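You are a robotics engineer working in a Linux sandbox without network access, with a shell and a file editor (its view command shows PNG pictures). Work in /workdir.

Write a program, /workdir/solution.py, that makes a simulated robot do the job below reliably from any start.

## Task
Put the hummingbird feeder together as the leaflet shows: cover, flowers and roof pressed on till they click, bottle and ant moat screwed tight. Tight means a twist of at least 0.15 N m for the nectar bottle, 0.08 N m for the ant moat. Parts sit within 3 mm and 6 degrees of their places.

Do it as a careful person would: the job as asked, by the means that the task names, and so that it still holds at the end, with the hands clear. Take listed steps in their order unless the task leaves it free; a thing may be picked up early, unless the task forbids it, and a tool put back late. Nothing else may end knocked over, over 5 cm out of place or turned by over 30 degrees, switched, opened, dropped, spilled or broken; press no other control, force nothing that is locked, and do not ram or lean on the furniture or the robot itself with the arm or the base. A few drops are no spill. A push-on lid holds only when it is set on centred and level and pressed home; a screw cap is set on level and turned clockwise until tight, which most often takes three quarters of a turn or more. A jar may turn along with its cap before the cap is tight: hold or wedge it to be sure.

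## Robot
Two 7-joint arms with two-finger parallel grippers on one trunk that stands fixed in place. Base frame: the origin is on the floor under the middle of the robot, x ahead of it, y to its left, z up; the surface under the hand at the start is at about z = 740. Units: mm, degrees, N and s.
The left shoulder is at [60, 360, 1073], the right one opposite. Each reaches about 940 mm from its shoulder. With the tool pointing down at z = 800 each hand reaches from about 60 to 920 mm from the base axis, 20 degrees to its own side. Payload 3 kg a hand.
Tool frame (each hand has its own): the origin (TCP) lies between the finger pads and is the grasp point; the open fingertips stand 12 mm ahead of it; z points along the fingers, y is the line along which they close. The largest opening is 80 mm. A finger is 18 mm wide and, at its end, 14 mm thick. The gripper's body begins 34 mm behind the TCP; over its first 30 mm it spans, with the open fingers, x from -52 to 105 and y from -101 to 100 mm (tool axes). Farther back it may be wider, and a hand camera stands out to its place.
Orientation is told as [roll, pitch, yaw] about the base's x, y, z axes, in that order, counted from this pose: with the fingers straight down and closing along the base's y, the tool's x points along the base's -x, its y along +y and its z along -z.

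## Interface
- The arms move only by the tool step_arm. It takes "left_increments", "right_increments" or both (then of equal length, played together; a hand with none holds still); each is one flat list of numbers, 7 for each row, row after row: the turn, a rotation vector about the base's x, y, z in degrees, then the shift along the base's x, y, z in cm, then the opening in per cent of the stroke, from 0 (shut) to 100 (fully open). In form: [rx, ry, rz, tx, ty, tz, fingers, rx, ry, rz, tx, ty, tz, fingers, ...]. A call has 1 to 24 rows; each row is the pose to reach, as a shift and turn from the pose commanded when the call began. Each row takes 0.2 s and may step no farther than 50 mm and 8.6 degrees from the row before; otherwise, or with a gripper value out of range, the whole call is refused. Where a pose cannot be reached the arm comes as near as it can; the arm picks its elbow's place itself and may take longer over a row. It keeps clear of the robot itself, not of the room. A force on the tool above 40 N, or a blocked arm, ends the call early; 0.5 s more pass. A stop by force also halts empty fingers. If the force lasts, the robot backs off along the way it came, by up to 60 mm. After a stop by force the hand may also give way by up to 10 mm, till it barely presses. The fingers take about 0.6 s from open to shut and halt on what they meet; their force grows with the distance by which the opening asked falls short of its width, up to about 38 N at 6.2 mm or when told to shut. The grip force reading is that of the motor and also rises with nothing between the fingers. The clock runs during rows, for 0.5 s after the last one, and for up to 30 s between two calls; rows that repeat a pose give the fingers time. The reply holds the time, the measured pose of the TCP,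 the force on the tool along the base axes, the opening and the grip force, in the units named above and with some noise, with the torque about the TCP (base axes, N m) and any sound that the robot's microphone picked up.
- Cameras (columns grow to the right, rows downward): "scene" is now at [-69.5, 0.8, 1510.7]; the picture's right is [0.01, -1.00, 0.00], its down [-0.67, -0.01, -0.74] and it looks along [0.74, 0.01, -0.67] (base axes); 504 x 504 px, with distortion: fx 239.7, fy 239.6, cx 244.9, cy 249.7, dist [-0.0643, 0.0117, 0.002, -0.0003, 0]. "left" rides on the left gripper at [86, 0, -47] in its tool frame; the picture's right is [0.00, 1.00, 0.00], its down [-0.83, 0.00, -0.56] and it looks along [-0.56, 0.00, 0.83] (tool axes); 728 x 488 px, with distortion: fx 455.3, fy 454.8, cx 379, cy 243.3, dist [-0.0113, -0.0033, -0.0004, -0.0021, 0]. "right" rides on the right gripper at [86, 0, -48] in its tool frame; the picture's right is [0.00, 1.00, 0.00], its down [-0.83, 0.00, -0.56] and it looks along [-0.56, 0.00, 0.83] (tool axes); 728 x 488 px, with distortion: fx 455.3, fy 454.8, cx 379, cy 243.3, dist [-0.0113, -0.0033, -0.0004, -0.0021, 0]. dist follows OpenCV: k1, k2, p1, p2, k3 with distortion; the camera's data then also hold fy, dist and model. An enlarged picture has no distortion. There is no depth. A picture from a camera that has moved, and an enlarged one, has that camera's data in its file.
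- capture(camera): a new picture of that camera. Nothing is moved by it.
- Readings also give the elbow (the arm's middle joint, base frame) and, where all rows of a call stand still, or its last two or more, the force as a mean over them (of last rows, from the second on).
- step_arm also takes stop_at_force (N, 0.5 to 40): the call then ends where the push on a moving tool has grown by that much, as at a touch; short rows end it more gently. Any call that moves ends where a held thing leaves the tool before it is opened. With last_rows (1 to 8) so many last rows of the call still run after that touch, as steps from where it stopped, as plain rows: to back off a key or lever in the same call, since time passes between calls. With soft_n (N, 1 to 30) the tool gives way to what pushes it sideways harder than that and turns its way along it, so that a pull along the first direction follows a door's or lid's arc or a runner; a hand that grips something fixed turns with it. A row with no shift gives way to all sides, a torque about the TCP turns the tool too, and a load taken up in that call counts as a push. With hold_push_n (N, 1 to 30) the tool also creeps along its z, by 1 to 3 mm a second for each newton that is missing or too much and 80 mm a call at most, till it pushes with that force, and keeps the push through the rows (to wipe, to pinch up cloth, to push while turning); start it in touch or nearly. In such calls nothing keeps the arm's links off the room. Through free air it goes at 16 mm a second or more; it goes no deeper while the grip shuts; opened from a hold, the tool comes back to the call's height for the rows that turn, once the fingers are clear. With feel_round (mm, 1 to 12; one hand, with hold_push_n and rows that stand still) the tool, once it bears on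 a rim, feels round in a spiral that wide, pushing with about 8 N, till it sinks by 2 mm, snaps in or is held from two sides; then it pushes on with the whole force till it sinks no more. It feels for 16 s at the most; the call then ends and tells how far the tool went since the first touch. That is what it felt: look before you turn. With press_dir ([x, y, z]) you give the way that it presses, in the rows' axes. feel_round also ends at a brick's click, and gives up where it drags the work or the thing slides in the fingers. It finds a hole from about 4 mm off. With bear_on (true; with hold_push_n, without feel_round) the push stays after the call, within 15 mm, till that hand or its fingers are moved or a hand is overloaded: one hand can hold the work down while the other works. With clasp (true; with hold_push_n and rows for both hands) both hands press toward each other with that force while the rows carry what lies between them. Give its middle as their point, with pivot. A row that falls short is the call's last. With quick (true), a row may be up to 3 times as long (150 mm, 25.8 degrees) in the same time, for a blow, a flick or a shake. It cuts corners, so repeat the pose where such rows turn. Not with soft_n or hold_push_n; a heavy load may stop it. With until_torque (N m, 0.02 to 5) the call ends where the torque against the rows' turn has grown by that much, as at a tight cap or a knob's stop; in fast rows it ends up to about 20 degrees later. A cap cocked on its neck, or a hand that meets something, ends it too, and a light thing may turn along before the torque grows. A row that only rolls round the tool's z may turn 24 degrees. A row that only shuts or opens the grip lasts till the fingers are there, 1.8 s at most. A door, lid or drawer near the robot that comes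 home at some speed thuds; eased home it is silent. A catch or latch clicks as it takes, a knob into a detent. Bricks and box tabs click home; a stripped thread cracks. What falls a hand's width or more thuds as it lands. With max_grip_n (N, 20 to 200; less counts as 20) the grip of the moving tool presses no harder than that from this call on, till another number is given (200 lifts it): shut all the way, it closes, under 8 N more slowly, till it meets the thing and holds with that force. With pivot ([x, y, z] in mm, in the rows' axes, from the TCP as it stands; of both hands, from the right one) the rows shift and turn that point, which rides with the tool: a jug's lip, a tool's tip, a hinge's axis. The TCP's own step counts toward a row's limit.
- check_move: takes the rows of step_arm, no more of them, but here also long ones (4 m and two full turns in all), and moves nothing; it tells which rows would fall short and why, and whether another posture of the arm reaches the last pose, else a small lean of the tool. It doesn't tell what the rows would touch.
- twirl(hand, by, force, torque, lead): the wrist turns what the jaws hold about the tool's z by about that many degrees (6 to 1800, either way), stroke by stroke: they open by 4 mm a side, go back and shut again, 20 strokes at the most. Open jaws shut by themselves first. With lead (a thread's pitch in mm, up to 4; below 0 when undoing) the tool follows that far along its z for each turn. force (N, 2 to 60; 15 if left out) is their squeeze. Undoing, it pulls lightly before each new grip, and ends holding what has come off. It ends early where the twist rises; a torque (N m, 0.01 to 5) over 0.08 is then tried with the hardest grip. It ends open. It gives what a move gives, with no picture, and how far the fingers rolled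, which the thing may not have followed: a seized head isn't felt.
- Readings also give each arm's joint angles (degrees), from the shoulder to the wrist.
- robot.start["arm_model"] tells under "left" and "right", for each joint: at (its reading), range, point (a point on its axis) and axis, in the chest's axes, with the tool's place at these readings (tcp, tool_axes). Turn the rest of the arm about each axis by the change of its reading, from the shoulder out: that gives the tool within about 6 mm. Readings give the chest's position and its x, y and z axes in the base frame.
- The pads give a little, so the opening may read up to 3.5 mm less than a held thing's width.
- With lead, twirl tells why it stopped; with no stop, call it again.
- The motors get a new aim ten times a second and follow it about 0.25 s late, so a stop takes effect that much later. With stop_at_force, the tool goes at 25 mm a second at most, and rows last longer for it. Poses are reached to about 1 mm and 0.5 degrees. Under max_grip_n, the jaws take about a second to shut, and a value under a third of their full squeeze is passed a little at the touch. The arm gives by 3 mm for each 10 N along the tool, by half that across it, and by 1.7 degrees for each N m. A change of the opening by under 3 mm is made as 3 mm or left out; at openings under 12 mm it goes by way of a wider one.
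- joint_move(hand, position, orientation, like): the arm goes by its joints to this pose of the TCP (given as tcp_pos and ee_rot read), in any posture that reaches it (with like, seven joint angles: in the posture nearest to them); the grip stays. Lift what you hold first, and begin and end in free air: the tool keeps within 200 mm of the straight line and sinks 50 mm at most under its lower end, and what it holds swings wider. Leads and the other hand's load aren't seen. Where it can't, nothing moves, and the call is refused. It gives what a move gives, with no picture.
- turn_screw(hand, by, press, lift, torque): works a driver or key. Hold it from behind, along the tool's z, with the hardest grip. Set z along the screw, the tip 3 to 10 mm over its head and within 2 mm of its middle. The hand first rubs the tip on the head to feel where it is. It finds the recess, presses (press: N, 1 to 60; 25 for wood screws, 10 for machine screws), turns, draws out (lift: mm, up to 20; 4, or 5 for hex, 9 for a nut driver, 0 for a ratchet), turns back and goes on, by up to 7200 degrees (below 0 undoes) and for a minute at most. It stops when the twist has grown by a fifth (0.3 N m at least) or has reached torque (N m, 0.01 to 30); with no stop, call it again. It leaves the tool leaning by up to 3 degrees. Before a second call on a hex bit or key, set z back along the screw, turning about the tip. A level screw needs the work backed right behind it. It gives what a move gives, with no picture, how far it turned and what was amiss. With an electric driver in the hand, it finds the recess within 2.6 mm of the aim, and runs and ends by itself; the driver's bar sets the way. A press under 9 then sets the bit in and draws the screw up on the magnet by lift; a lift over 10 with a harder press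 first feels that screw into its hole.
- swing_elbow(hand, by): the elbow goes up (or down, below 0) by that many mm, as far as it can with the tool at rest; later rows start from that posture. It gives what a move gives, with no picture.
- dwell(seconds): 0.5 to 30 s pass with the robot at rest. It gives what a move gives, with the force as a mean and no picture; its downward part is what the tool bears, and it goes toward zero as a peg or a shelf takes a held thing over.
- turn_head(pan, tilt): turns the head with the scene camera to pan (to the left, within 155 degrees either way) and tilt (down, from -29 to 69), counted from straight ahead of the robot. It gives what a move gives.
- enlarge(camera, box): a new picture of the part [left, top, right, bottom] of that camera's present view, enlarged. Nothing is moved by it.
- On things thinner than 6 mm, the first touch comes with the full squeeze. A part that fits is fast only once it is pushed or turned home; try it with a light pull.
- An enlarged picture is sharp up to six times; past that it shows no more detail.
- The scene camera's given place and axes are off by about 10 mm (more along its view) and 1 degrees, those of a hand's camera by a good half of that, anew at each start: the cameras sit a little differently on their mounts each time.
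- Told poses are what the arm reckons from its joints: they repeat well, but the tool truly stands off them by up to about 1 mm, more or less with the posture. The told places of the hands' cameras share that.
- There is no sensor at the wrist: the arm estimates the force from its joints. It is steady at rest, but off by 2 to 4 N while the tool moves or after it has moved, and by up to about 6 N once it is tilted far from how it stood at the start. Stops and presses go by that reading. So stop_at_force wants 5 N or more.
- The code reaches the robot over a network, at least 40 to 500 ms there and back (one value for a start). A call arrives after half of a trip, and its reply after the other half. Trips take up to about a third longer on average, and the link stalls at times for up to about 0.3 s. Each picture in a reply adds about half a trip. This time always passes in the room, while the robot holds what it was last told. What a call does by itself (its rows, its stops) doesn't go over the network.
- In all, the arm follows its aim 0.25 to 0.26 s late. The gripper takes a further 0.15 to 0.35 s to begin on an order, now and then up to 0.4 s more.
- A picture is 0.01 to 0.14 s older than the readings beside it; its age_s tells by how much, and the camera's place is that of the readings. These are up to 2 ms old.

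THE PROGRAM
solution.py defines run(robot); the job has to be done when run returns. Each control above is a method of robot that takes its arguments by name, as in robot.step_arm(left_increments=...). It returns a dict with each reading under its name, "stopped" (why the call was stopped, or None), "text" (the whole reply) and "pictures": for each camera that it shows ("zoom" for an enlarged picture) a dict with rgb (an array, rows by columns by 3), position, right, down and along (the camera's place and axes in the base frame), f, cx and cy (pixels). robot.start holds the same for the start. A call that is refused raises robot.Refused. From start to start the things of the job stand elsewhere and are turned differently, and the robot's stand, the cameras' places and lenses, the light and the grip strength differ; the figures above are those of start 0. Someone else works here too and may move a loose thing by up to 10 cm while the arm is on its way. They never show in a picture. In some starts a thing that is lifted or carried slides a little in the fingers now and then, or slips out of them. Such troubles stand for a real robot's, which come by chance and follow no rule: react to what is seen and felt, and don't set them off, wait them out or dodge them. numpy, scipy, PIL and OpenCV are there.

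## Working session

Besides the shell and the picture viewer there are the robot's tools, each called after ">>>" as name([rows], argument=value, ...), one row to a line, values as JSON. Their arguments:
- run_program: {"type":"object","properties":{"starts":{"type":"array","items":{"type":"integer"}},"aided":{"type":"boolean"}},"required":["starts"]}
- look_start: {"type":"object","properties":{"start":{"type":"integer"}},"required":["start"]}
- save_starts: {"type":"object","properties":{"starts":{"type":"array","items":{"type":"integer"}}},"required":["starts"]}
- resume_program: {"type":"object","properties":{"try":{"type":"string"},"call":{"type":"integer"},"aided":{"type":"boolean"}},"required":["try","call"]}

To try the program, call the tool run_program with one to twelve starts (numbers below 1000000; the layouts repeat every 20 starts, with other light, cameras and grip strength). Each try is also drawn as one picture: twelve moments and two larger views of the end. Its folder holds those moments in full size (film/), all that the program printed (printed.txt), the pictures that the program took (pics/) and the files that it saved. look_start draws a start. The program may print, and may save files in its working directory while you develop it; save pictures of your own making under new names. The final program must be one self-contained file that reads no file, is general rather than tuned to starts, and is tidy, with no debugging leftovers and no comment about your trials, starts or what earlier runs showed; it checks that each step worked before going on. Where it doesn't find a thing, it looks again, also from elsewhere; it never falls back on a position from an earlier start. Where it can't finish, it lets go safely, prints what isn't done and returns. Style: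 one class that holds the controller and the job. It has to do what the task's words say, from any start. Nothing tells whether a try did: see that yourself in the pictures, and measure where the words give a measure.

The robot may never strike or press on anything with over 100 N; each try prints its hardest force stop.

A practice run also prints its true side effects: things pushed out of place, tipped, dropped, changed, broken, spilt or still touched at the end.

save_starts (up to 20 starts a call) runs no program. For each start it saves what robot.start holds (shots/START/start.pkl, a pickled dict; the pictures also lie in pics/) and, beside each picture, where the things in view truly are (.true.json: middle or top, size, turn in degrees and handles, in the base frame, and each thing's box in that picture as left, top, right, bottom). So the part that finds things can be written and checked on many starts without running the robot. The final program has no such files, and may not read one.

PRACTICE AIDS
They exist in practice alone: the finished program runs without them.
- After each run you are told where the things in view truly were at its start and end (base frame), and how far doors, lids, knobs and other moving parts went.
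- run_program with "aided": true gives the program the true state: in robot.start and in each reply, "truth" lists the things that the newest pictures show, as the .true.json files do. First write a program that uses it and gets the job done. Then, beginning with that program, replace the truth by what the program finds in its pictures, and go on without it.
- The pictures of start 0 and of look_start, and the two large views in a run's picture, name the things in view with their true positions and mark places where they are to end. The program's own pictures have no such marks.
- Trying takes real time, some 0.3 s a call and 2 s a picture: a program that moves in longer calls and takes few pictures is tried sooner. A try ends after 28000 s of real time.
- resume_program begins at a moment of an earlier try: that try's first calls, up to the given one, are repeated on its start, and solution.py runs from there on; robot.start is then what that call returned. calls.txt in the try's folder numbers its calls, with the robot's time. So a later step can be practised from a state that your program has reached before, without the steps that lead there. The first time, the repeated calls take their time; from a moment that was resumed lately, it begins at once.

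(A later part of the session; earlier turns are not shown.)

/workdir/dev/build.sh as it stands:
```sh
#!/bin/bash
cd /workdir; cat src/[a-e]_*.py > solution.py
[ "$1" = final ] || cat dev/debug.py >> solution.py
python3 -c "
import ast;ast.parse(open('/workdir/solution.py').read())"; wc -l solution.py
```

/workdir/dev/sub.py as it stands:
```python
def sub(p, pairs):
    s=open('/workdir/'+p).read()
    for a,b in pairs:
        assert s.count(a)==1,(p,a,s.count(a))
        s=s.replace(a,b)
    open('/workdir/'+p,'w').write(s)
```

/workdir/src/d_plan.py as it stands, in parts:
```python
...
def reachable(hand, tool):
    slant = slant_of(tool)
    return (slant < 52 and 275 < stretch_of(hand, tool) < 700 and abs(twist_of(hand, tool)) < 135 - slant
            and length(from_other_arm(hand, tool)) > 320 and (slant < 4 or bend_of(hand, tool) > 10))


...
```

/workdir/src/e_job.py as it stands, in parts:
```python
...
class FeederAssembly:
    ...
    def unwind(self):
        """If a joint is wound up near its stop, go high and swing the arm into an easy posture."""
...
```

>>> resume_program(try="047_start138", call=193)

```text
start 138: the program ran to its end; ended at 1162 s after 377 calls; force stops 0; side effects: none; picture: runs/050_start138/film.png
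truly, at the start (base frame, mm): feeder basin middle [582.0, 135.0, 757.0], turned -144.0 degrees; perch ring middle [644.0, 545.0, 757.0], turned -99.0 degrees; neck washer middle [552.0, 413.0, 754.0], turned -99.0 degrees; feeder cover middle [655.0, -55.0, 762.0], turned -90.0 degrees; feeder flower middle [528.0, -18.0, 759.0], turned -90.0 degrees; feeder flower middle [464.0, -39.0, 751.0], turned -77.0 degrees; feeder flower middle [437.0, -145.0, 752.0], turned 137.0 degrees; feeder flower middle [550.0, -151.0, 756.0], turned 85.0 degrees; feeder flower middle [528.0, -242.0, 759.0], turned 2.0 degrees; nectar bottle middle [670.0, -165.0, 808.0], turned -90.0 degrees; copper roof middle [676.0, 394.0, 769.0], turned -99.0 degrees; ant moat middle [610.0, -235.0, 775.0], turned -90.0 degrees; flower tray middle [610.0, -130.0, 751.0], turned -90.0 degrees; perch tray middle [637.0, 501.0, 748.0], turned -99.0 degrees
truly, at the end (base frame, mm): feeder basin middle [486.0, 178.0, 757.0], turned 104.0 degrees; perch ring middle [487.0, 177.0, 756.0], turned -123.0 degrees; neck washer middle [486.0, 179.0, 785.0], turned -128.0 degrees; feeder cover middle [486.0, 178.0, 786.0], turned -82.0 degrees; feeder flower middle [521.0, 159.0, 788.0], turned -75.0 degrees; feeder flower middle [446.0, 173.0, 788.0], turned 165.0 degrees; feeder flower middle [479.0, 139.0, 788.0], turned -43.0 degrees; feeder flower middle [469.0, 214.0, 788.0], turned 80.0 degrees; feeder flower middle [515.0, 206.0, 788.0], turned 20.0 degrees; nectar bottle middle [486.0, 178.0, 851.0], turned -137.0 degrees; copper roof middle [486.0, 178.0, 928.0], turned 4.0 degrees; ant moat middle [486.0, 178.0, 970.0], turned 85.0 degrees; yellow t-shirt middle [560.0, 802.0, 762.0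], its own corners (two of the hem, then the upper outer ends) [[583.0, 751.0, 743.0], [554.0, 806.0, 742.0], [622.0, 834.0, 741.0], [445.0, 758.0, 741.0]], the middle of its top edge [525.0, 847.0, 742.0], 22% lying open; perch tray middle [637.0, 501.0, 748.0], turned -99.0 degrees
Mishap: the flower needs another grip.
Mishap: the flower needs another grip.
Mishap: the flower needs another grip.
Mishap: the arm was stopped on its way.
The feeder is assembled.
```

```bash
cd /workdir && grep -n "plan\|FORGET\|JOINTS\|RAISE\|site\|new \|out of reach" runs/050_start138/log.txt | cut -c1-330 | head -60
```

```text
2: 400.5 c0    plan left flower [ 380.2 -109.4  765. ] T158.5 y-148 m0.91 cost138.9 open40 slant14 pitch144 gz8.9 tw-43
5: 420.0 c4    plan left flower [ 380.5 -109.8  764.7] T159.1 y-149 m0.89 cost137.3 open40 slant16 pitch144 gz7.3 tw-56
8: 427.0 c6    plan left flower [ 380.7 -109.8  764.2] T158.6 y-149 m0.92 cost136.9 open40 slant15 pitch144 gz8.9 tw-45
11: 433.6 c8    plan left flower [ 380.8 -109.5  764.1] T158.3 y-149 m0.91 cost136.8 open40 slant14 pitch144 gz8.9 tw-44
14: 445.3 c12      site [690. 200. 740.]
17: 458.2 c16      FORGET flower [686.4 212.8 760.7] T113.9 y-69 m0.91
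18: 458.2 c16     RAISE hover RuntimeError('the flower needs another grip')
20: 461.7 c19    new flower [700.8 168.7 763.2] T157.8 y77 m0.76
21: 461.7 c19    plan left flower [700.8 168.7 763.2] T157.8 y77 m0.76 cost127.1 open40 slant26 pitch132 gz8.7 tw-33
24: 473.4 c21    plan left flower [700.8 169.  762.6] T159.4 y74 m0.74 cost129.1 open40 slant27 pitch132 gz8.7 tw-32
27: 481.0 c23    plan left flower [701.  172.5 763.7] T158.6 y75 m0.64 cost126.2 open40 slant27 pitch132 gz8.7 tw-32
30: 492.9 c27      site [690. 200. 740.]
33: 503.2 c31      FORGET flower [693.7 186.  755.2] T84.3 y1 m0.64
34: 503.2 c31     RAISE hover RuntimeError('the flower needs another grip')
36: 507.4 c34    new flower [693.1 186.7 754.2] T91.3 y24 m0.71
37: 507.4 c34    plan left flower [693.1 186.7 754.2] T91.3 y24 m0.71 cost69.8 open40 slant25 pitch66 gz17.8 tw-23
40: 518.4 c36    plan left flower [693.6 186.  752.9] T91.5 y19 m0.87 cost70.6 open40 slant25 pitch66 gz18.7 tw-23
43: 525.5 c38    plan left flower [693.4 187.3 753.9] T91.7 y20 m0.81 cost69.8 open40 slant26 pitch66 gz17.8 tw-23
46: 537.5 c42      site [690. 200. 740.]
49: 548.1 c46      FORGET flower [691.2 195.5 741.2] T18.1 y-55 m0.81
50: 548.1 c46     RAISE hover RuntimeError('the flower needs another grip')
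52: 552.3 c49    new flower [689.7 199.8 741.9] T50.8 y-48 m0.90
53: 552.3 c49    plan left flower [689.7 199.8 741.9] T50.8 y-48 m0.90 cost17.7 open40 slant21 pitch30 gz22.3 tw-16
56: 560.4 c51    plan left flower [689.  200.  739.6] T45.8 y-47 m0.88 cost16.6 open40 slant22 pitch24 gz24.5 tw-19
59: 564.5 c53    plan left flower [688.5 200.7 741. ] T46.8 y-47 m0.88 cost16.0 open40 slant23 pitch24 gz22.7 tw-21
79: 599.1 c73    plan left washer [553.9 409.2 744. ] T0.0 y-2 m0.77 cost17.5 open42 slant0 pitch0 gz13.4 tw1
84: 603.4 c75    plan left washer [551.5 413.3 752. ] T0.0 y0 m0.76 cost11.5 open42 slant0 pitch0 gz13.4 tw3
87: 605.4 c77    plan left washer [551.5 413.4 752. ] T0.0 y-0 m0.76 cost11.5 open42 slant0 pitch0 gz13.4 tw3
91: 611.1 c81     RAISE move RuntimeError('the arm was stopped on its way')
102: 625.4 c91    plan right bottle [ 669.  -164.2  742.8] T0.0 y-0 m0.86 cost8.6 open74 slant0 pitch0 gz113.0 tw-9
106: 633.6 c94    plan right bottle [ 670.1 -165.3  743.8] T0.0 y-0 m0.94 cost5.6 open74 slant0 pitch0 gz113.0 tw-9
109: 636.5 c96    plan right bottle [ 669.6 -166.   744.3] T0.0 y0 m0.95 cost5.6 open74 slant0 pitch0 gz113.0 tw-8
218: 864.0 c211    plan left roof [674.7 393.8 746.4] T0.0 y-0 m0.78 cost10.4 open44 slant0 pitch0 gz33.5 tw6
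221: 876.7 c215    plan left roof [675.4 393.8 746.8] T0.0 y-0 m0.77 cost7.4 open44 slant0 pitch0 gz33.5 tw6
224: 878.7 c217    plan left roof [675.3 394.1 746.7] T0.0 y-0 m0.74 cost7.4 open44 slant0 pitch0 gz33.5 tw5
246: 912.5 c239    plan right moat [ 609.4 -235.9  744.1] T0.0 y0 m0.85 cost7.9 open66 slant0 pitch0 gz36.0 tw-4
250: 919.2 c242    plan right moat [ 609.7 -235.7  744.6] T0.0 y-0 m0.82 cost4.9 open66 slant0 pitch0 gz36.0 tw-4
253: 921.6 c244    plan right moat [ 609.6 -236.   744.4] T0.0 y0 m0.83 cost4.9 open66 slant0 pitch0 gz36.0 tw-4
```

```bash
cd /workdir && sed -n 86,101p runs/050_start138/log.txt | cut -c1-330
```

```text
 605.4 c77    observe True washer [551.5 413.5 752. ] T0.0 y-0 m0.76
 605.4 c77    plan left washer [551.5 413.4 752. ] T0.0 y-0 m0.76 cost11.5 open42 slant0 pitch0 gz13.4 tw3
 609.5 c79    ARM left {'stop_at_force': 7} [551.5, 413.6, 765.2] [0.4, 0.0, -35.9] F [1.7, -1.3, -1.1] M [-0.03, -0.16, -0.11] w 43.0 []
 610.6 c80    ARM left {} [551.5, 413.6, 765.2] [0.4, 0.0, -35.9] F [1.6, -1.3, -0.9] M [-0.03, -0.17, -0.1] w 23.4 []
 611.1 c81     ARM left {} [551.4, 413.6, 766.4] [0.4, -0.1, -35.9] F [1.3, -0.5, -1.5] M [-0.11, -0.25, -0.09] w 23.4 ['stopped in row 1 (left hand): the held thing left the tool; the commanded pose is now the measured one']
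 611.1 c81     RAISE move RuntimeError('the arm was stopped on its way')
 614.9 c84     LOOK 18 left [472.6 169.9 872.4] tw-2 sl1 j7 -59.4 cpu85
 614.9 c84     held True m0.53 washer [472.7 169.8 859.2] T0.2 y-36 m0.76 change [-0.  0.  0.] [-0. -0.  0.]
 614.9 c84     feeder True cover [471.7 170.3 767.9] T0.0 y-36 m0.80 merit 0.69
 621.5 c87    ARM left {'stop_at_force': 7} [471.6, 169.8, 816.4] [0.3, -0.1, -71.8] F [1.6, 0.1, 1.9] M [-0.09, -0.1, 0.09] w 23.4 ['stopped in row 11 (left hand): touch']
 621.5 c87   delivered washer [471.6 169.7 803.2] T0.1 y-36 m0.76 over seat [-0.1 -0.6 20.8]
 622.6 c88   ARM left {} [471.6, 170.7, 816.2] [0.3, -0.1, -71.8] F [0.4, -1.5, 0.2] M [0.1, -0.21, 0.07] w 32.5 []
 625.4 c91    LOOK 19 left [475.3 161.4 892.6] tw-1 sl1 j7 -53.4 cpu86
 625.4 c91    feeder True cover [471.9 170.4 767.9] T0.0 y-36 m0.80 merit 0.71
 625.4 c91    measure True [ 0.4 -0.3 -1.4] washer [472.3 170.1 781.1] T1.7 y-36 m0.67
 625.4 c91  ===== screw_on bottle
```

```bash
cd /workdir && cp -r src src_050 && sed -n 88,100p src/a_geom.py; cat src/b_shapes.py src/c_vision.py
```

```text
def around(radius, count, height=0.0):
    angles = np.linspace(0, 2 * np.pi, count, endpoint=False)
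    return np.c_[radius * np.cos(angles), radius * np.sin(angles), np.full(count, height)]


# -------------------------------------------------------------------- shapes

GRAIN = 4  # cells per mm in the cross-section of a turned solid


def turned(outline, colour, centre=(0, 0, 0)):
    """A solid of revolution from its (radius, height) outline, given anticlockwise."""
    outline = np.array(outline, float)
    section = np.zeros(np.ceil((outline.max(0)[::-1] + 3) * GRAIN).astype(int), np.uint8)
    corners = outline + [0, 1] - [2, 0] * (outline[:, :1] == 0)
    cv2.fillPoly(section, [np.round(corners * GRAIN * 16).astype(np.int32)], 1, shift=4)
    section = cv2.erode(section, np.ones((3, 3), np.uint8)) > 0
    heart = UP * (outline[:, 1].min() + outline[:, 1].max()) / 2
    return SimpleNamespace(outline=outline, colour=colour, centre=np.array(centre, float),
                           section=section, heart=heart + centre,
                           radius=length(outline - heart[1:]).max())


def tube(inner, outer, bottom, top):
    return [(inner, bottom), (outer, bottom), (outer, top), (inner, top)]


def within(solid, points):
    local = points - solid.centre
    rows, columns = solid.section.shape
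    row = np.clip((local[..., 2] + 1) * GRAIN + 0.5, 0, rows - 1).astype(int)
    column = np.minimum(np.hypot(local[..., 0], local[..., 1]) * GRAIN + 0.5, columns - 1)
    return solid.section[row, column.astype(int)]


def panel(low, high, colour=None):
    """A rectangle between two opposite corners, with one side along y; bare edges if no colour."""
    corners = [low, (low[0], high[1], low[2]), high, (high[0], low[1], high[2])]
    return SimpleNamespace(corners=np.array(corners, float), colour=colour)


def spaced(start, end, spacing):
    count = max(1, round(length(end - start) / spacing))
    return start + np.outer((np.arange(count) + 0.5) / count, end - start)


def shape(solids, spacing, panels=(), lines=(), period=None, extras=()):
    """A thing made of turned solids, panels and straight edges, sampled for matching."""
    edges, tangents, skin, colours = [], [], [], []
    lines = list(lines)
    for solid in solids:
        merged = [other for other in solids if other is not solid and other.colour == solid.colour]
        for (r0, z0), (r1, z1) in zip(solid.outline, np.roll(solid.outline, -1, 0)):
            if r0 > 0:
                ring = around(r0, max(10, int(2 * np.pi * r0 / spacing)), z0)
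                for other in merged:
                    for step in (-0.6, 0.6):
                        ring = ring[~within(other, ring + solid.centre + step * UP)]
                edges.append(ring + solid.centre)
                tangents.append(unit(np.cross(UP, ring)))
            bands = round(np.hypot(r1 - r0, z1 - z0) / (2 * spacing) + 0.2) if r0 + r1 else 0
            for share in (np.arange(bands) + 0.5) / max(bands, 1):
                radius, height = r0 + share * (r1 - r0), z0 + share * (z1 - z0)
                ring = around(radius, max(3, int(np.pi * radius / spacing)), height)
                skin.append(ring + solid.centre)
                colours += [solid.colour] * len(ring)
    for flat in panels:
        lines += zip(flat.corners, np.roll(flat.corners, -1, 0))
        first, second, _, last = flat.corners
        for point in spaced(first, last, 2 * spacing) if flat.colour else ():
            skin.append(spaced(point, point + second - first, 2 * spacing))
            colours += [flat.colour] * len(skin[-1])
    for start, end in lines:
        edges.append(spaced(start, end, min(spacing, length(end - start) / 10)))
        tangents.append(np.tile(unit(end - start), (len(edges[-1]), 1)))
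    bulk = np.vstack([*edges, *skin, *extras])
    edges = np.vstack(edges)
    centre = UP * edges[:, 2].max() / 2
    return SimpleNamespace(solids=solids, spacing=spacing, period=period, edges=edges,
                           tangents=np.vstack(tangents), skin=np.vstack(skin), bulk=bulk,
                           colours=np.array(colours), centre=centre, height=bulk[:, 2].max(),
                           radius=length(edges - centre).max(), girth=length(edges[:, :2]).max())


PORTS = around(39.5, 5)
PLATE = turned([(0, 0), (52.5, 0), (52.5, 5.8), (57.5, 5.8), (57.5, 11), (53.7, 14.1), (19.4, 14.1),
                (19.4, 36), (15.8, 36), (14.5, 34.7), (14.5, 15), (0, 15)], "red")
BOSS = [(4.8, 14.1), (9, 14.1), (9, 17), (6, 17), (4.8, 15.8)]
STEM = [(0, 0), (3.2, 0), (4.4, 1.2), (4.4, 9), (7.8, 9), (10.4, 12.4), (0, 12.4)], "yellow"
HEAD = tube(0, 14.3, 12.4, 19.6), "yellow"
EYE = [(0, 19.6), (5.9, 19.6), (5.1, 22.6), (1.55, 24.3), (0, 24.3)], "white"
COVERS = [  # by the number of flowers that are in
    shape([PLATE] + [turned(BOSS, "red", port) for port in PORTS[count:]]
          + [turned(*solid, port + 8 * UP) for port in PORTS[:count] for solid in (HEAD, EYE)],
          3, period=360 if count % 5 else 72) for count in range(6)]
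SPOKES = [carried(spin(72 * k), [(64, side, 5.5), (79.5, side, 5.5)])
          for k in range(5) for side in (-2.8, 2.8)]
SOCKETS = [(-82, 112, 0), (-76, 56, 0), (-82, 0, 0), (-76, -56, 0), (-82, -112, 0)]
TRAY = [panel((-125, -150, 10.5), (125, 150, 10.5)), panel((-121, -146, 11), (121, 146, 11))]
FLOOR = panel((-119, -144, 4), (119, 144, 4), "grey")
SHAPES = {
    "basin": shape([turned([(0, 0), (64, 0), (64, 10.3), (55.6, 10.3), (55.3, 33.7),
                            (53.4, 33.7), (53.4, 4), (0, 4)], "red")], 4),
    "ring": shape([turned([(80.5, 0), (87.7, 0), (87.7, 11), (82.1, 11), (80.5, 9.4)], "black"),
                   turned([(56.9, 0), (62.8, 0), (62.8, 8), (58, 8), (56.9, 6.9)], "black")],
                  5, lines=SPOKES, period=72),
    "cover": COVERS[0],
    "flower": shape([turned(*STEM), turned(*EYE)]
                    + [turned(tube(0, 7.5, 12.4, 19.6), "yellow", petal)
                       for petal in around(7.3, 5)], 1.3, period=72),
    "washer": shape([turned(tube(7.2, 13.56, 0, 5.2), "white")], 1.5),
    "bottle": shape([turned([(0, 0), (13, 0), (13, 22), *[(28, z) for z in (42, 56, 76, 96, 125)],
                             (26, 128), (0, 128)], "teal")], 3),
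    "roof": shape([turned([(0, 0), (31.85, 0), (31.85, 12.2), (12.85, 20.2), (12.85, 33.7),
                           (3, 33.7), (3, 46), (0, 46)], "copper")], 2.5),
    "moat": shape([turned([(0, 0), (12, 0), (12, 16), (24.85, 16), (24.85, 40), (21.85, 40),
                           (21.85, 19.5), (4, 19.5), (4, 44), (0, 44)], "red")], 2.5,
                  extras=[around(10, 12, 53), around(5, 8, 62)]),
    "flower tray": shape([turned(tube(5.3, 10.5, 4, 18.6), "brown", socket) for socket in SOCKETS]
                         + [turned(tube(14, 20, 4, 22), "brown", (60, -35, 0)),
                            turned(tube(13, 19, 4, 19), "brown", (0, -105, 0))],
                         4, [*TRAY, FLOOR], period=360),
    "perch tray": shape([], 4, [*TRAY, FLOOR, panel((-95, -110, 12), (-45, -90, 12), "brown"),
                                panel((-94, 11, 12), (94, 19, 12), "brown"),
                                panel((-94, 71, 12), (94, 79, 12), "brown")], period=360),
    "leaflet": shape([], 8, [panel((0, -211, 0), (132, 211, 266), "grey")], period=60),
}


# -------------------------------------------------------------------- vision


def body(kind, frame):
    return SimpleNamespace(kind=kind, shape=SHAPES[kind], pose=frame, merit=0.0, fitted=False)


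def placed(thing, frame):
    return SimpleNamespace(**{**vars(thing), "pose": frame})


def middle(thing):
    return carried(thing.pose, thing.shape.centre)


def lowest(thing):
    return carried(thing.pose, thing.shape.edges)[:, 2].min()


def ramp(values, low, high):
    return np.clip((values - low) / (high - low), 0, 1)


def colour_maps(rgb):
    """For each colour of the kit, how well each pixel agrees with it (0 to 1)."""
    smooth = cv2.GaussianBlur(rgb.astype(np.float32) / 255, (0, 0), 1.0)
    hue, saturation, value = cv2.split(cv2.cvtColor(smooth, cv2.COLOR_RGB2HSV))

    pallor = smooth.min(2)
    contrast = pallor / (cv2.blur(pallor, (81, 81)) + 0.01)
    glare = ramp(smooth[..., 1], 0.9, 0.98) * ramp(saturation, 0.08, 0.2)  # bright light pales yellow

    def near(wanted, width, slope):
        return ramp(abs(wrapped(hue - wanted)), width + slope, width)

    return {
        "red": near(358, 12, 5) * ramp(saturation, 0.35, 0.5),
        "yellow": near(48, 14, 5) * np.maximum(ramp(saturation, 0.4, 0.55), 0.55 * glare),
        "teal": near(167, 35, 20) * ramp(saturation, 0.08, 0.18),
        "copper": near(20, 7, 6) * ramp(saturation, 0.42, 0.56),
        "brown": near(30, 15, 10) * ramp(saturation, 0.12, 0.25),
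        "white": ramp(saturation, 0.5, 0.3) * ramp(contrast, 1.0, 1.2),
        "grey": ramp(saturation - 0.15 * near(230, 50, 30), 0.25, 0.15) * ramp(value, 0.15, 0.28),
        "black": ramp(saturation, 0.4, 0.25) * ramp(value, 0.75, 0.4),
    }


def told_pose(picture):
    camera = np.eye(4)
    camera[:3] = np.column_stack([picture[key] for key in ("right", "down", "along", "position")])
    return camera


def make_view(picture, tool, mount, opening):
    """A picture made ready for matching; mount is the camera's pose in the tool frame."""
    image = cv2.GaussianBlur(np.sqrt(picture["rgb"].astype(np.float32) / 255), (0, 0), 0.9)
    dx, dy = (cv2.Sobel(image, -1, *order, scale=1 / 8) for order in ((1, 0), (0, 1)))
    direction = np.dstack([(dx * dx - dy * dy).sum(2), 2 * (dx * dy).sum(2)])
    strength = length(direction)[..., None]
    view = SimpleNamespace(
        camera=tool @ mount, image=image, focal=picture["f"],
        centre=np.array([picture["cx"], picture["cy"]]), colours=colour_maps(picture["rgb"]),
        directions=direction / (strength + 0.015 ** 2), free=np.zeros(image.shape[:2], np.uint8))
    view.free[4:-4, 4:-4] = 1
    for side in (-1, 1):
        for outline in ([(0, 13), (16, 13), (17, -8), (0, -8)],
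                        [(2, -8), (17, -8), (30, -26), (30, -40), (2, -40)]):
            corners = [(x, side * (opening / 2 + y - 0.5), z) for y, z in outline for x in (-11, 11)]
            blank(view.free, view, carried(tool, corners))
    return view


def blank(image, view, points):
    """Clear the part of the image that these points span."""
    pixels = np.clip(project(view, points)[0], -9999, 9999)
    cv2.fillConvexPoly(image, cv2.convexHull(pixels.astype(np.int32)), 0)


def project(view, points):
    """The pixels of these points, and how many pixels a mm covers there."""
    local = (points - view.camera[:3, 3]) @ view.camera[:3, :3]
    scale = view.focal / np.maximum(local[..., 2], 1.0)
    return local[..., :2] * scale[..., None] + view.centre, scale


def sample(image, pixels, mode=cv2.INTER_LINEAR):
    count = pixels.size // 2
    grid = np.zeros((count // 256 + 1, 256, 2), np.float32)
    grid.reshape(-1, 2)[:count] = np.clip(pixels.reshape(-1, 2), -9999, 9999)
    values = cv2.remap(image, grid, None, mode, borderMode=cv2.BORDER_CONSTANT)
    return values.reshape(-1, *image.shape[2:])[:count].reshape(pixels.shape[:-1] + image.shape[2:])


def hidden(points, eye, things):
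    """Which points are screened from the eye by these things."""
    screened = np.zeros(len(points), bool)
    for thing in things:
        back = inverse(thing.pose)
        starts = carried(back, points)
        rays = unit(carried(back, eye) - starts)
        for solid in thing.shape.solids:
            offsets = solid.heart - starts
            nearest = (offsets * rays).sum(1)
            half = np.sqrt(np.maximum(solid.radius ** 2 - length(offsets) ** 2 + nearest ** 2, 0))
            meets = np.flatnonzero((half > 0) & (nearest + half > 0.6) & ~screened)
            if len(meets):
                steps = np.linspace(np.maximum(nearest - half, 0.6)[meets], (nearest + half)[meets],
                                    int(np.clip(2 * solid.radius, 20, 120)), axis=1)
                path = starts[meets, None] + rays[meets, None] * steps[..., None]
                screened[meets] = within(solid, path).any(1)
    return screened


def contour(thing, view, others=()):
    """The thing's edges and flanks that the camera can see: points and tangents."""
    eye = view.camera[:3, 3]
    points, tangents = [thing.shape.edges], [thing.shape.tangents]
    for solid in thing.shape.solids:
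        x, y, z = carried(inverse(thing.pose), eye) - solid.centre
        for (r0, z0), (r1, z1) in zip(solid.outline, np.roll(solid.outline, -1, 0)):
            count = int(np.hypot(r1 - r0, z1 - z0) / thing.shape.spacing)
            if z1 <= z0 or count < 2:
                continue
            cosine = (r0 + (r1 - r0) / (z1 - z0) * (z - z0)) / max(np.hypot(x, y), 1e-6)
            for side in (-1, 1) if abs(cosine) < 1 else ():
                angle = np.arctan2(y, x) + side * np.arccos(cosine)
                ends = [(r * np.cos(angle), r * np.sin(angle), h) for r, h in ((r0, z0), (r1, z1))]
                points.append(np.linspace(*ends, count + 2)[1:-1] + solid.centre)
                tangents.append(np.tile(unit(np.subtract(*ends)), (count, 1)))
    points = carried(thing.pose, np.vstack(points))
    seen = ~hidden(points, eye, [thing, *others])
    return points[seen], np.vstack(tangents)[seen] @ thing.pose[:3, :3].T


def skin(thing, view, others=()):
    """Points of the thing's surface that the camera can see, and their colours."""
    points = carried(thing.pose, thing.shape.skin)
    seen = ~hidden(points, view.camera[:3, 3], [thing, *others])
    return points[seen], thing.shape.colours[seen]


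def normals_of(view, points, tangents):
    along = unit(project(view, points + 0.1 * tangents)[0] - project(view, points)[0])
    return np.stack([along[..., 1], -along[..., 0]], -1)


def match_edges(view, points, tangents, reach):
    """For each contour point, the offset across it to the picture's edge, and a weight."""
    pixels, scale = project(view, points)
    normals = normals_of(view, points, tangents)
    window = np.maximum(reach * scale, 2.0)
    steps = np.linspace(-1.2, 1.2, 37)
    across = pixels[:, None] + normals[:, None] * np.outer(window, steps)[..., None]
    beside = normals[:, None, ::-1] * [-1.2, 1.2]
    profile = sum(sample(view.image, across + k * beside) for k in (-1, 0, 1)) / 3
    slope = length(profile[:, 2:] - profile[:, :-2]) / (window * (steps[2] - steps[0]))[:, None]
    peaks = (slope[:, 1:-1] >= slope[:, 2:]) & (slope[:, 1:-1] > slope[:, :-2])
    best = (peaks * slope[:, 1:-1] * np.exp(-steps[2:-2] ** 2)).argmax(1)
    rows = np.arange(len(points))
    before, peak, after = (slope[rows, best + k] for k in range(3))
    shift = np.clip(0.5 * (before - after) / (before - 2 * peak + after - 1e-9), -1, 1)
    offsets = (steps[best + 2] + shift * (steps[1] - steps[0])) * window
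    found = pixels + normals * offsets[:, None]
    doubled = np.c_[normals[:, 0] ** 2 - normals[:, 1] ** 2, 2 * normals.prod(1)]
    aligned = (unit(sample(view.directions, found)) * doubled).sum(1)
    free = sample(view.free, pixels, cv2.INTER_NEAREST) * sample(view.free, found, cv2.INTER_NEAREST)
    weights = peaks[rows, best] * ramp(peak, 0.003, 0.025) * ramp(aligned, 0.3, 0.8) * free
    return SimpleNamespace(points=points, pixels=pixels, scale=scale, normals=normals,
                           offsets=offsets, weights=weights, free=free > 0)


def fit(thing, views, slack, others=(), axes=None, reach=2.5, shifts=None):
    """Lay the thing's contour on the edges in the views.

    slack is how far it may be from its present pose: three shifts and three turns, about its
    middle or in the given frame. Given the shifts at which each view shows the thing, the camera's pose on its
    hand is adjusted to explain them, and that correction is returned.
    """
    axes, centre = (np.eye(3), middle(thing)) if axes is None else (axes[:3, :3], axes[:3, 3])
    mount_slack = np.array([4, 4, 7, 0.7, 0.7, 0.7]) * (1e-4 if shifts is None else 1)
    spread = np.r_[slack, mount_slack, [0.3] * 3 * len(views)]
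    start, cameras = thing.pose, [view.camera for view in views]
    state = np.zeros(len(spread))
    state[12:] = 0 if shifts is None else np.ravel(shifts)
    for window in reach * np.array([1, 0.7, 0.5, 0.35, 0.25, 0.2, 0.2]):
        matrix, vector = np.diag(spread ** -2.0), -state / spread ** 2
        for k, view in enumerate(views):
            points, tangents = contour(thing, view, others)
            if len(points) < 8:
                continue
            own = slice(12 + 3 * k, 15 + 3 * k)
            found = match_edges(view, points + state[own], tangents, window)
            turn, eye = view.camera[:3, :3], view.camera[:3, 3]
            depthwise = -((found.pixels - view.centre) * found.normals).sum(1) / view.focal
            pull = np.c_[found.normals, depthwise] @ turn.T
            rows = np.zeros((len(points), len(state)))
            rows[:, :3], rows[:, own], rows[:, 6:9] = pull @ axes, pull, -pull @ turn
            rows[:, 3:6] = np.radians(np.cross(points - centre - axes @ state[:3], pull)) @ axes
            rows[:, 9:12] = -np.radians(np.cross(points - eye, pull)) @ turn
            rows *= found.scale[:, None]
            tolerance = np.maximum(0.4 * window * found.scale, 0.6)
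            weights = found.weights / (1 + (found.offsets / tolerance) ** 2)
            weights *= min(1, 60 / max(found.weights.sum(), 1)) / 0.5 ** 2
            matrix += rows.T @ (rows * weights[:, None])
            vector += rows.T @ (weights * found.offsets)
        state += np.linalg.solve(matrix, vector)
        thing.pose = pose(centre + axes @ state[:3], axes @ state[3:6]) @ pose(-centre) @ start
        for view, camera in zip(views, cameras):
            view.camera = camera @ pose(state[6:9], state[9:12])
    return pose(state[6:9], state[9:12])


def merit(thing, view, others=()):
    """How well the view bears the thing out by its edges and colours, from 0 to 1."""
    points, tangents = contour(thing, view, others)
    spots, colours = skin(thing, view, others)
    if len(points) < 8 or len(spots) < 4:
        return 0.0
    found = match_edges(view, points, tangents, 0.6)
    pixels = project(view, spots)[0]
    free = sample(view.free, pixels, cv2.INTER_NEAREST) > 0
    close = ramp(abs(found.offsets) / np.maximum(0.5 * found.scale, 1.2), 1.5, 0.7)
    matching = sum((sample(view.colours[name], pixels) * (colours == name))[free].sum()
                   for name in set(colours))
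    borne_out = (np.sqrt(found.weights) * close).sum() / (found.free.sum() + 0.02 * len(points) + 3)
    allowance = 1.2 if thing.kind == "bottle" else 1.0  # it is see-through
    return allowance * borne_out * np.sqrt(matching / (free.sum() + 1))


def exposure(thing, view, others=()):
    """The share of the thing's contour that is in the picture and not behind others."""
    points = contour(thing, view)[0]
    free = sample(view.free, project(view, points)[0], cv2.INTER_NEAREST) > 0
    return np.sum(~hidden(points[free], view.camera[:3, 3], others)) / max(len(points), 1)


def distinct(thing, view, others):
    """Whether the thing is not mostly hidden, a patch of yellow, a white line or a fitted flower."""
    heads = [carried(other.pose, solid.heart) for other in others if other.kind == "cover"
             for solid in other.shape.solids if solid.colour == "yellow"]
    halo = project(view, middle(thing) + around(1.7 * thing.shape.radius, 24))[0]
    facing = abs(unit(middle(thing) - view.camera[:3, 3]) @ thing.pose[:3, 2])
    return (exposure(thing, view, others) > 0.4 * exposure(thing, view)
            and (thing.kind != "washer" or facing > 0.5)
            and all(length(head - middle(thing)) > 13 for head in heads)
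            and sample(view.colours["yellow"], halo).mean() < 0.6)


def resting(kind, tilt, heading, level):
    """The pose of a part that rests on this level, tipped by tilt, its middle over the origin."""
    frame = spin(heading) @ pose(turn=(0, -tilt, 0))
    frame[:2, 3] = -carried(frame, SHAPES[kind].centre)[:2]
    frame[2, 3] = level - carried(frame, SHAPES[kind].edges)[:, 2].min()
    return frame


def turns_of(model):
    """Turns about the shape's own axis that cover the ways it can look."""
    step = np.clip(200 / model.radius, 4, 18)
    return np.arange(-model.period / 2, model.period / 2, step) if model.period else [0]


def rests(kind, level, tilts):
    """The ways in which a part can rest on a level with these tilts."""
    model = SHAPES[kind]
    frames = []
    for tilt in tilts:
        swing = model.radius * np.sin(np.radians(tilt))
        headings = np.arange(0, 360, min(15, 600 / swing)) if tilt % 180 else turns_of(model)
        frames += [resting(kind, tilt, heading, level) for heading in headings]
    return frames


def disc(radius, step):
    line = step * np.arange(-(radius // step), radius // step + 1)
    grid = np.stack(np.meshgrid(line, line, [0.0]), -1).reshape(-1, 3)
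    return grid[length(grid) <= radius]


def thinned(count, most):
    return np.unique(np.linspace(0, count - 1, min(count, most)).astype(int))


def scan(model, view, frames, shifts, step, others=()):
    """Try each frame at each shift; gives scores by frame and shift."""
    anchor = shifts.mean(0)
    blur = max(0.4 * step * project(view, frames[0][:3, 3] + anchor)[1], 0.6)
    field = cv2.GaussianBlur(view.directions * view.free[..., None], (0, 0), blur)
    field *= 1 / max(np.percentile(length(field[::3, ::3]), 99), 0.1)
    scores = np.zeros((len(frames), len(shifts)))
    for score, frame in zip(scores, frames):
        thing = placed(model, pose(anchor) @ frame)
        points, tangents = contour(thing, view, others)
        spots, colours = skin(thing, view, others)
        if len(points) < 8 or len(spots) < 4:
            continue
        tint, seen = 0.0, 4.0
        for k in thinned(len(spots), 36):
            pixels = project(view, spots[k] - anchor + shifts)[0][None]
            free = sample(view.free, pixels, cv2.INTER_NEAREST)[0]
            tint, seen = tint + free * sample(view.colours[colours[k]], pixels)[0], seen + free
        tint /= seen
        likely = np.argsort(-tint)[:max(150, 9000 // len(frames))]
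        likely = likely[tint[likely] >= 0.4 * tint.max()]
        chosen = thinned(len(points), 180)
        moved = points[chosen, None] - anchor + shifts[likely]
        normals = normals_of(view, moved, tangents[chosen, None])
        pixels = project(view, moved)[0]
        doubled = np.stack([normals[..., 0] ** 2 - normals[..., 1] ** 2, 2 * normals.prod(-1)], -1)
        seen = sample(view.free, pixels, cv2.INTER_NEAREST).sum(0) + 0.15 * len(chosen)
        score[likely] = (sample(field, pixels) * doubled).sum((0, 2)) / seen * (0.3 + tint[likely])
    return scores


def recognise(model, view, frames, shifts, step, slack, others=(), axes=None, tries=4):
    """The best fit to the view that grows out of the most promising frames and shifts."""
    scores = scan(model, view, frames, shifts, step, others)
    best = None
    for k in np.argsort(-scores.max(1))[:tries]:
        thing = placed(model, pose(shifts[scores[k].argmax()]) @ frames[k])
        fit(thing, [view], slack, others, axes, reach=1.2 * step)
        thing.merit = merit(thing, view, others)
        if best is None or thing.merit > best.merit:
            best = thing
    return best


def peaks(scores, places, apart, count):
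    """The best places that lie this far apart."""
    scores, found = scores.copy(), []
    while len(found) < count and scores.max() > 0:
        found.append(places[scores.argmax()])
        scores[length(places - found[-1]) < apart] = 0
    return found


def candidates(kind, view, level, tilts, count, others):
    """The likeliest poses of this kind of thing anywhere in the view."""
    model = body(kind, np.eye(4))
    step = np.clip(model.shape.radius / 12, 3, 9)
    grid = np.stack(np.meshgrid(np.arange(200, 1050, step), np.arange(-650, 900, step), [0.0]), -1)
    grid = grid[sample(view.free, project(view, grid + level * UP)[0], cv2.INTER_NEAREST) > 0]
    if not len(grid):
        return []
    frames = rests(kind, level, tilts[:1]) + rests(kind, level, tilts[1:2])[::3]
    unexplained = copy(view)
    unexplained.colours = {name: image.copy() for name, image in view.colours.items()}
    for other in others:
        if other.kind not in FURNISHINGS and exposure(other, view):
            for solid in other.shape.solids:
                rims = np.vstack([around(radius, 16, height) for radius, height in solid.outline])
                blank(unexplained.colours[solid.colour], view, carried(other.pose, rims + solid.centre))
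    scores = scan(model, unexplained, frames, grid, step).max(0)
    return [recognise(model, view, rests(kind, level, tilts), place + disc(3 * step, step / 2),
                      step / 2, resting_slack(kind), others, tries=3)
            for place in peaks(scores, grid, min(model.shape.radius, 60), count)]


def resting_slack(kind):
    return [9, 9, 0.1, 0.01, 0.01, 5] if kind in FURNISHINGS else [6, 6, 4, 3, 3, 10]


def uprighted(frame):
    return swivelled(frame, -lean_of(frame[:3, 2]))
```

```bash
cd /workdir && dev/build.sh final && awk 'length>108{print FILENAME": "FNR": "length}' solution.py; awk '{print length}' solution.py | sort -n | tail -1; python3 -m pyflakes solution.py 2>&1 | head; python3 - <<'E'
import ast,re,collections
src=open('/workdir/solution.py').read(); t=ast.parse(src)
names=collections.Counter(re.findall(r'[A-Za-z_]\w*',src))
for n in ast.walk(t):
    if isinstance(n,ast.FunctionDef) and names[n.name]<2: print('unused fn',n.name)
    if isinstance(n,ast.Name) and isinstance(n.ctx,ast.Store) and names[n.id]<2: print('unused var',n.id)
    if isinstance(n,ast.Attribute) and isinstance(n.ctx,ast.Store) and names[n.attr]<2: print('unused attr',n.attr)
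for f in ast.walk(t):
    if isinstance(f,ast.FunctionDef):
        st={n.id for n in ast.walk(f) if isinstance(n,ast.Name) and isinstance(n.ctx,ast.Store)}|{a.arg for a in f.args.args}
        ld={n.id for n in ast.walk(f) if isinstance(n,ast.Name) and isinstance(n.ctx,ast.Load)}
        if st-ld-{'_','self'}: print(f.name,st-ld)
print([n.name for n in t.body if isinstance(n,ast.ClassDef)])
E
```

```text
1588 solution.py
solution.py: 393: 111
111
python3.13: No module named pyflakes
unused fn __init__
['FeederAssembly']
```

```bash
cd /workdir && python3 - <<'E'
exec(open('dev/sub.py').read())
sub('src/c_vision.py',[('''    middle or in the given frame. Given the shifts at which each view shows the thing, the camera's pose on its
    hand is adjusted to explain them, and that correction is returned.
''','''    middle or in the given frame. Given the shifts at which each view shows the thing, the camera's
    pose on its hand is adjusted to explain them, and that correction is returned.
''')])
E
rm -rf src_050; cp -r src src_051; dev/build.sh
cat dev/sum.sh
```

```text
1707 solution.py
#!/bin/bash
# dev/sum.sh NNN : short summary of each try of a run
for d in /workdir/runs/$1_start*; do echo "## $(basename $d): $(tail -1 $d/log.txt | cut -c1-14) $(grep -o 'cpu[0-9]*' $d/log.txt | tail -1) $(tail -1 $d/printed.txt | cut -c1-80)"
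grep -E "RAISE|JOINTS|pop|thud|crack|Traceback" $d/log.txt | grep -v "bear " | sed -E "s/ +/ /g; s/RuntimeError//; s/ F \[.* w [0-9.]*//" | cut -c1-130 | head -${2:-8}; done
```

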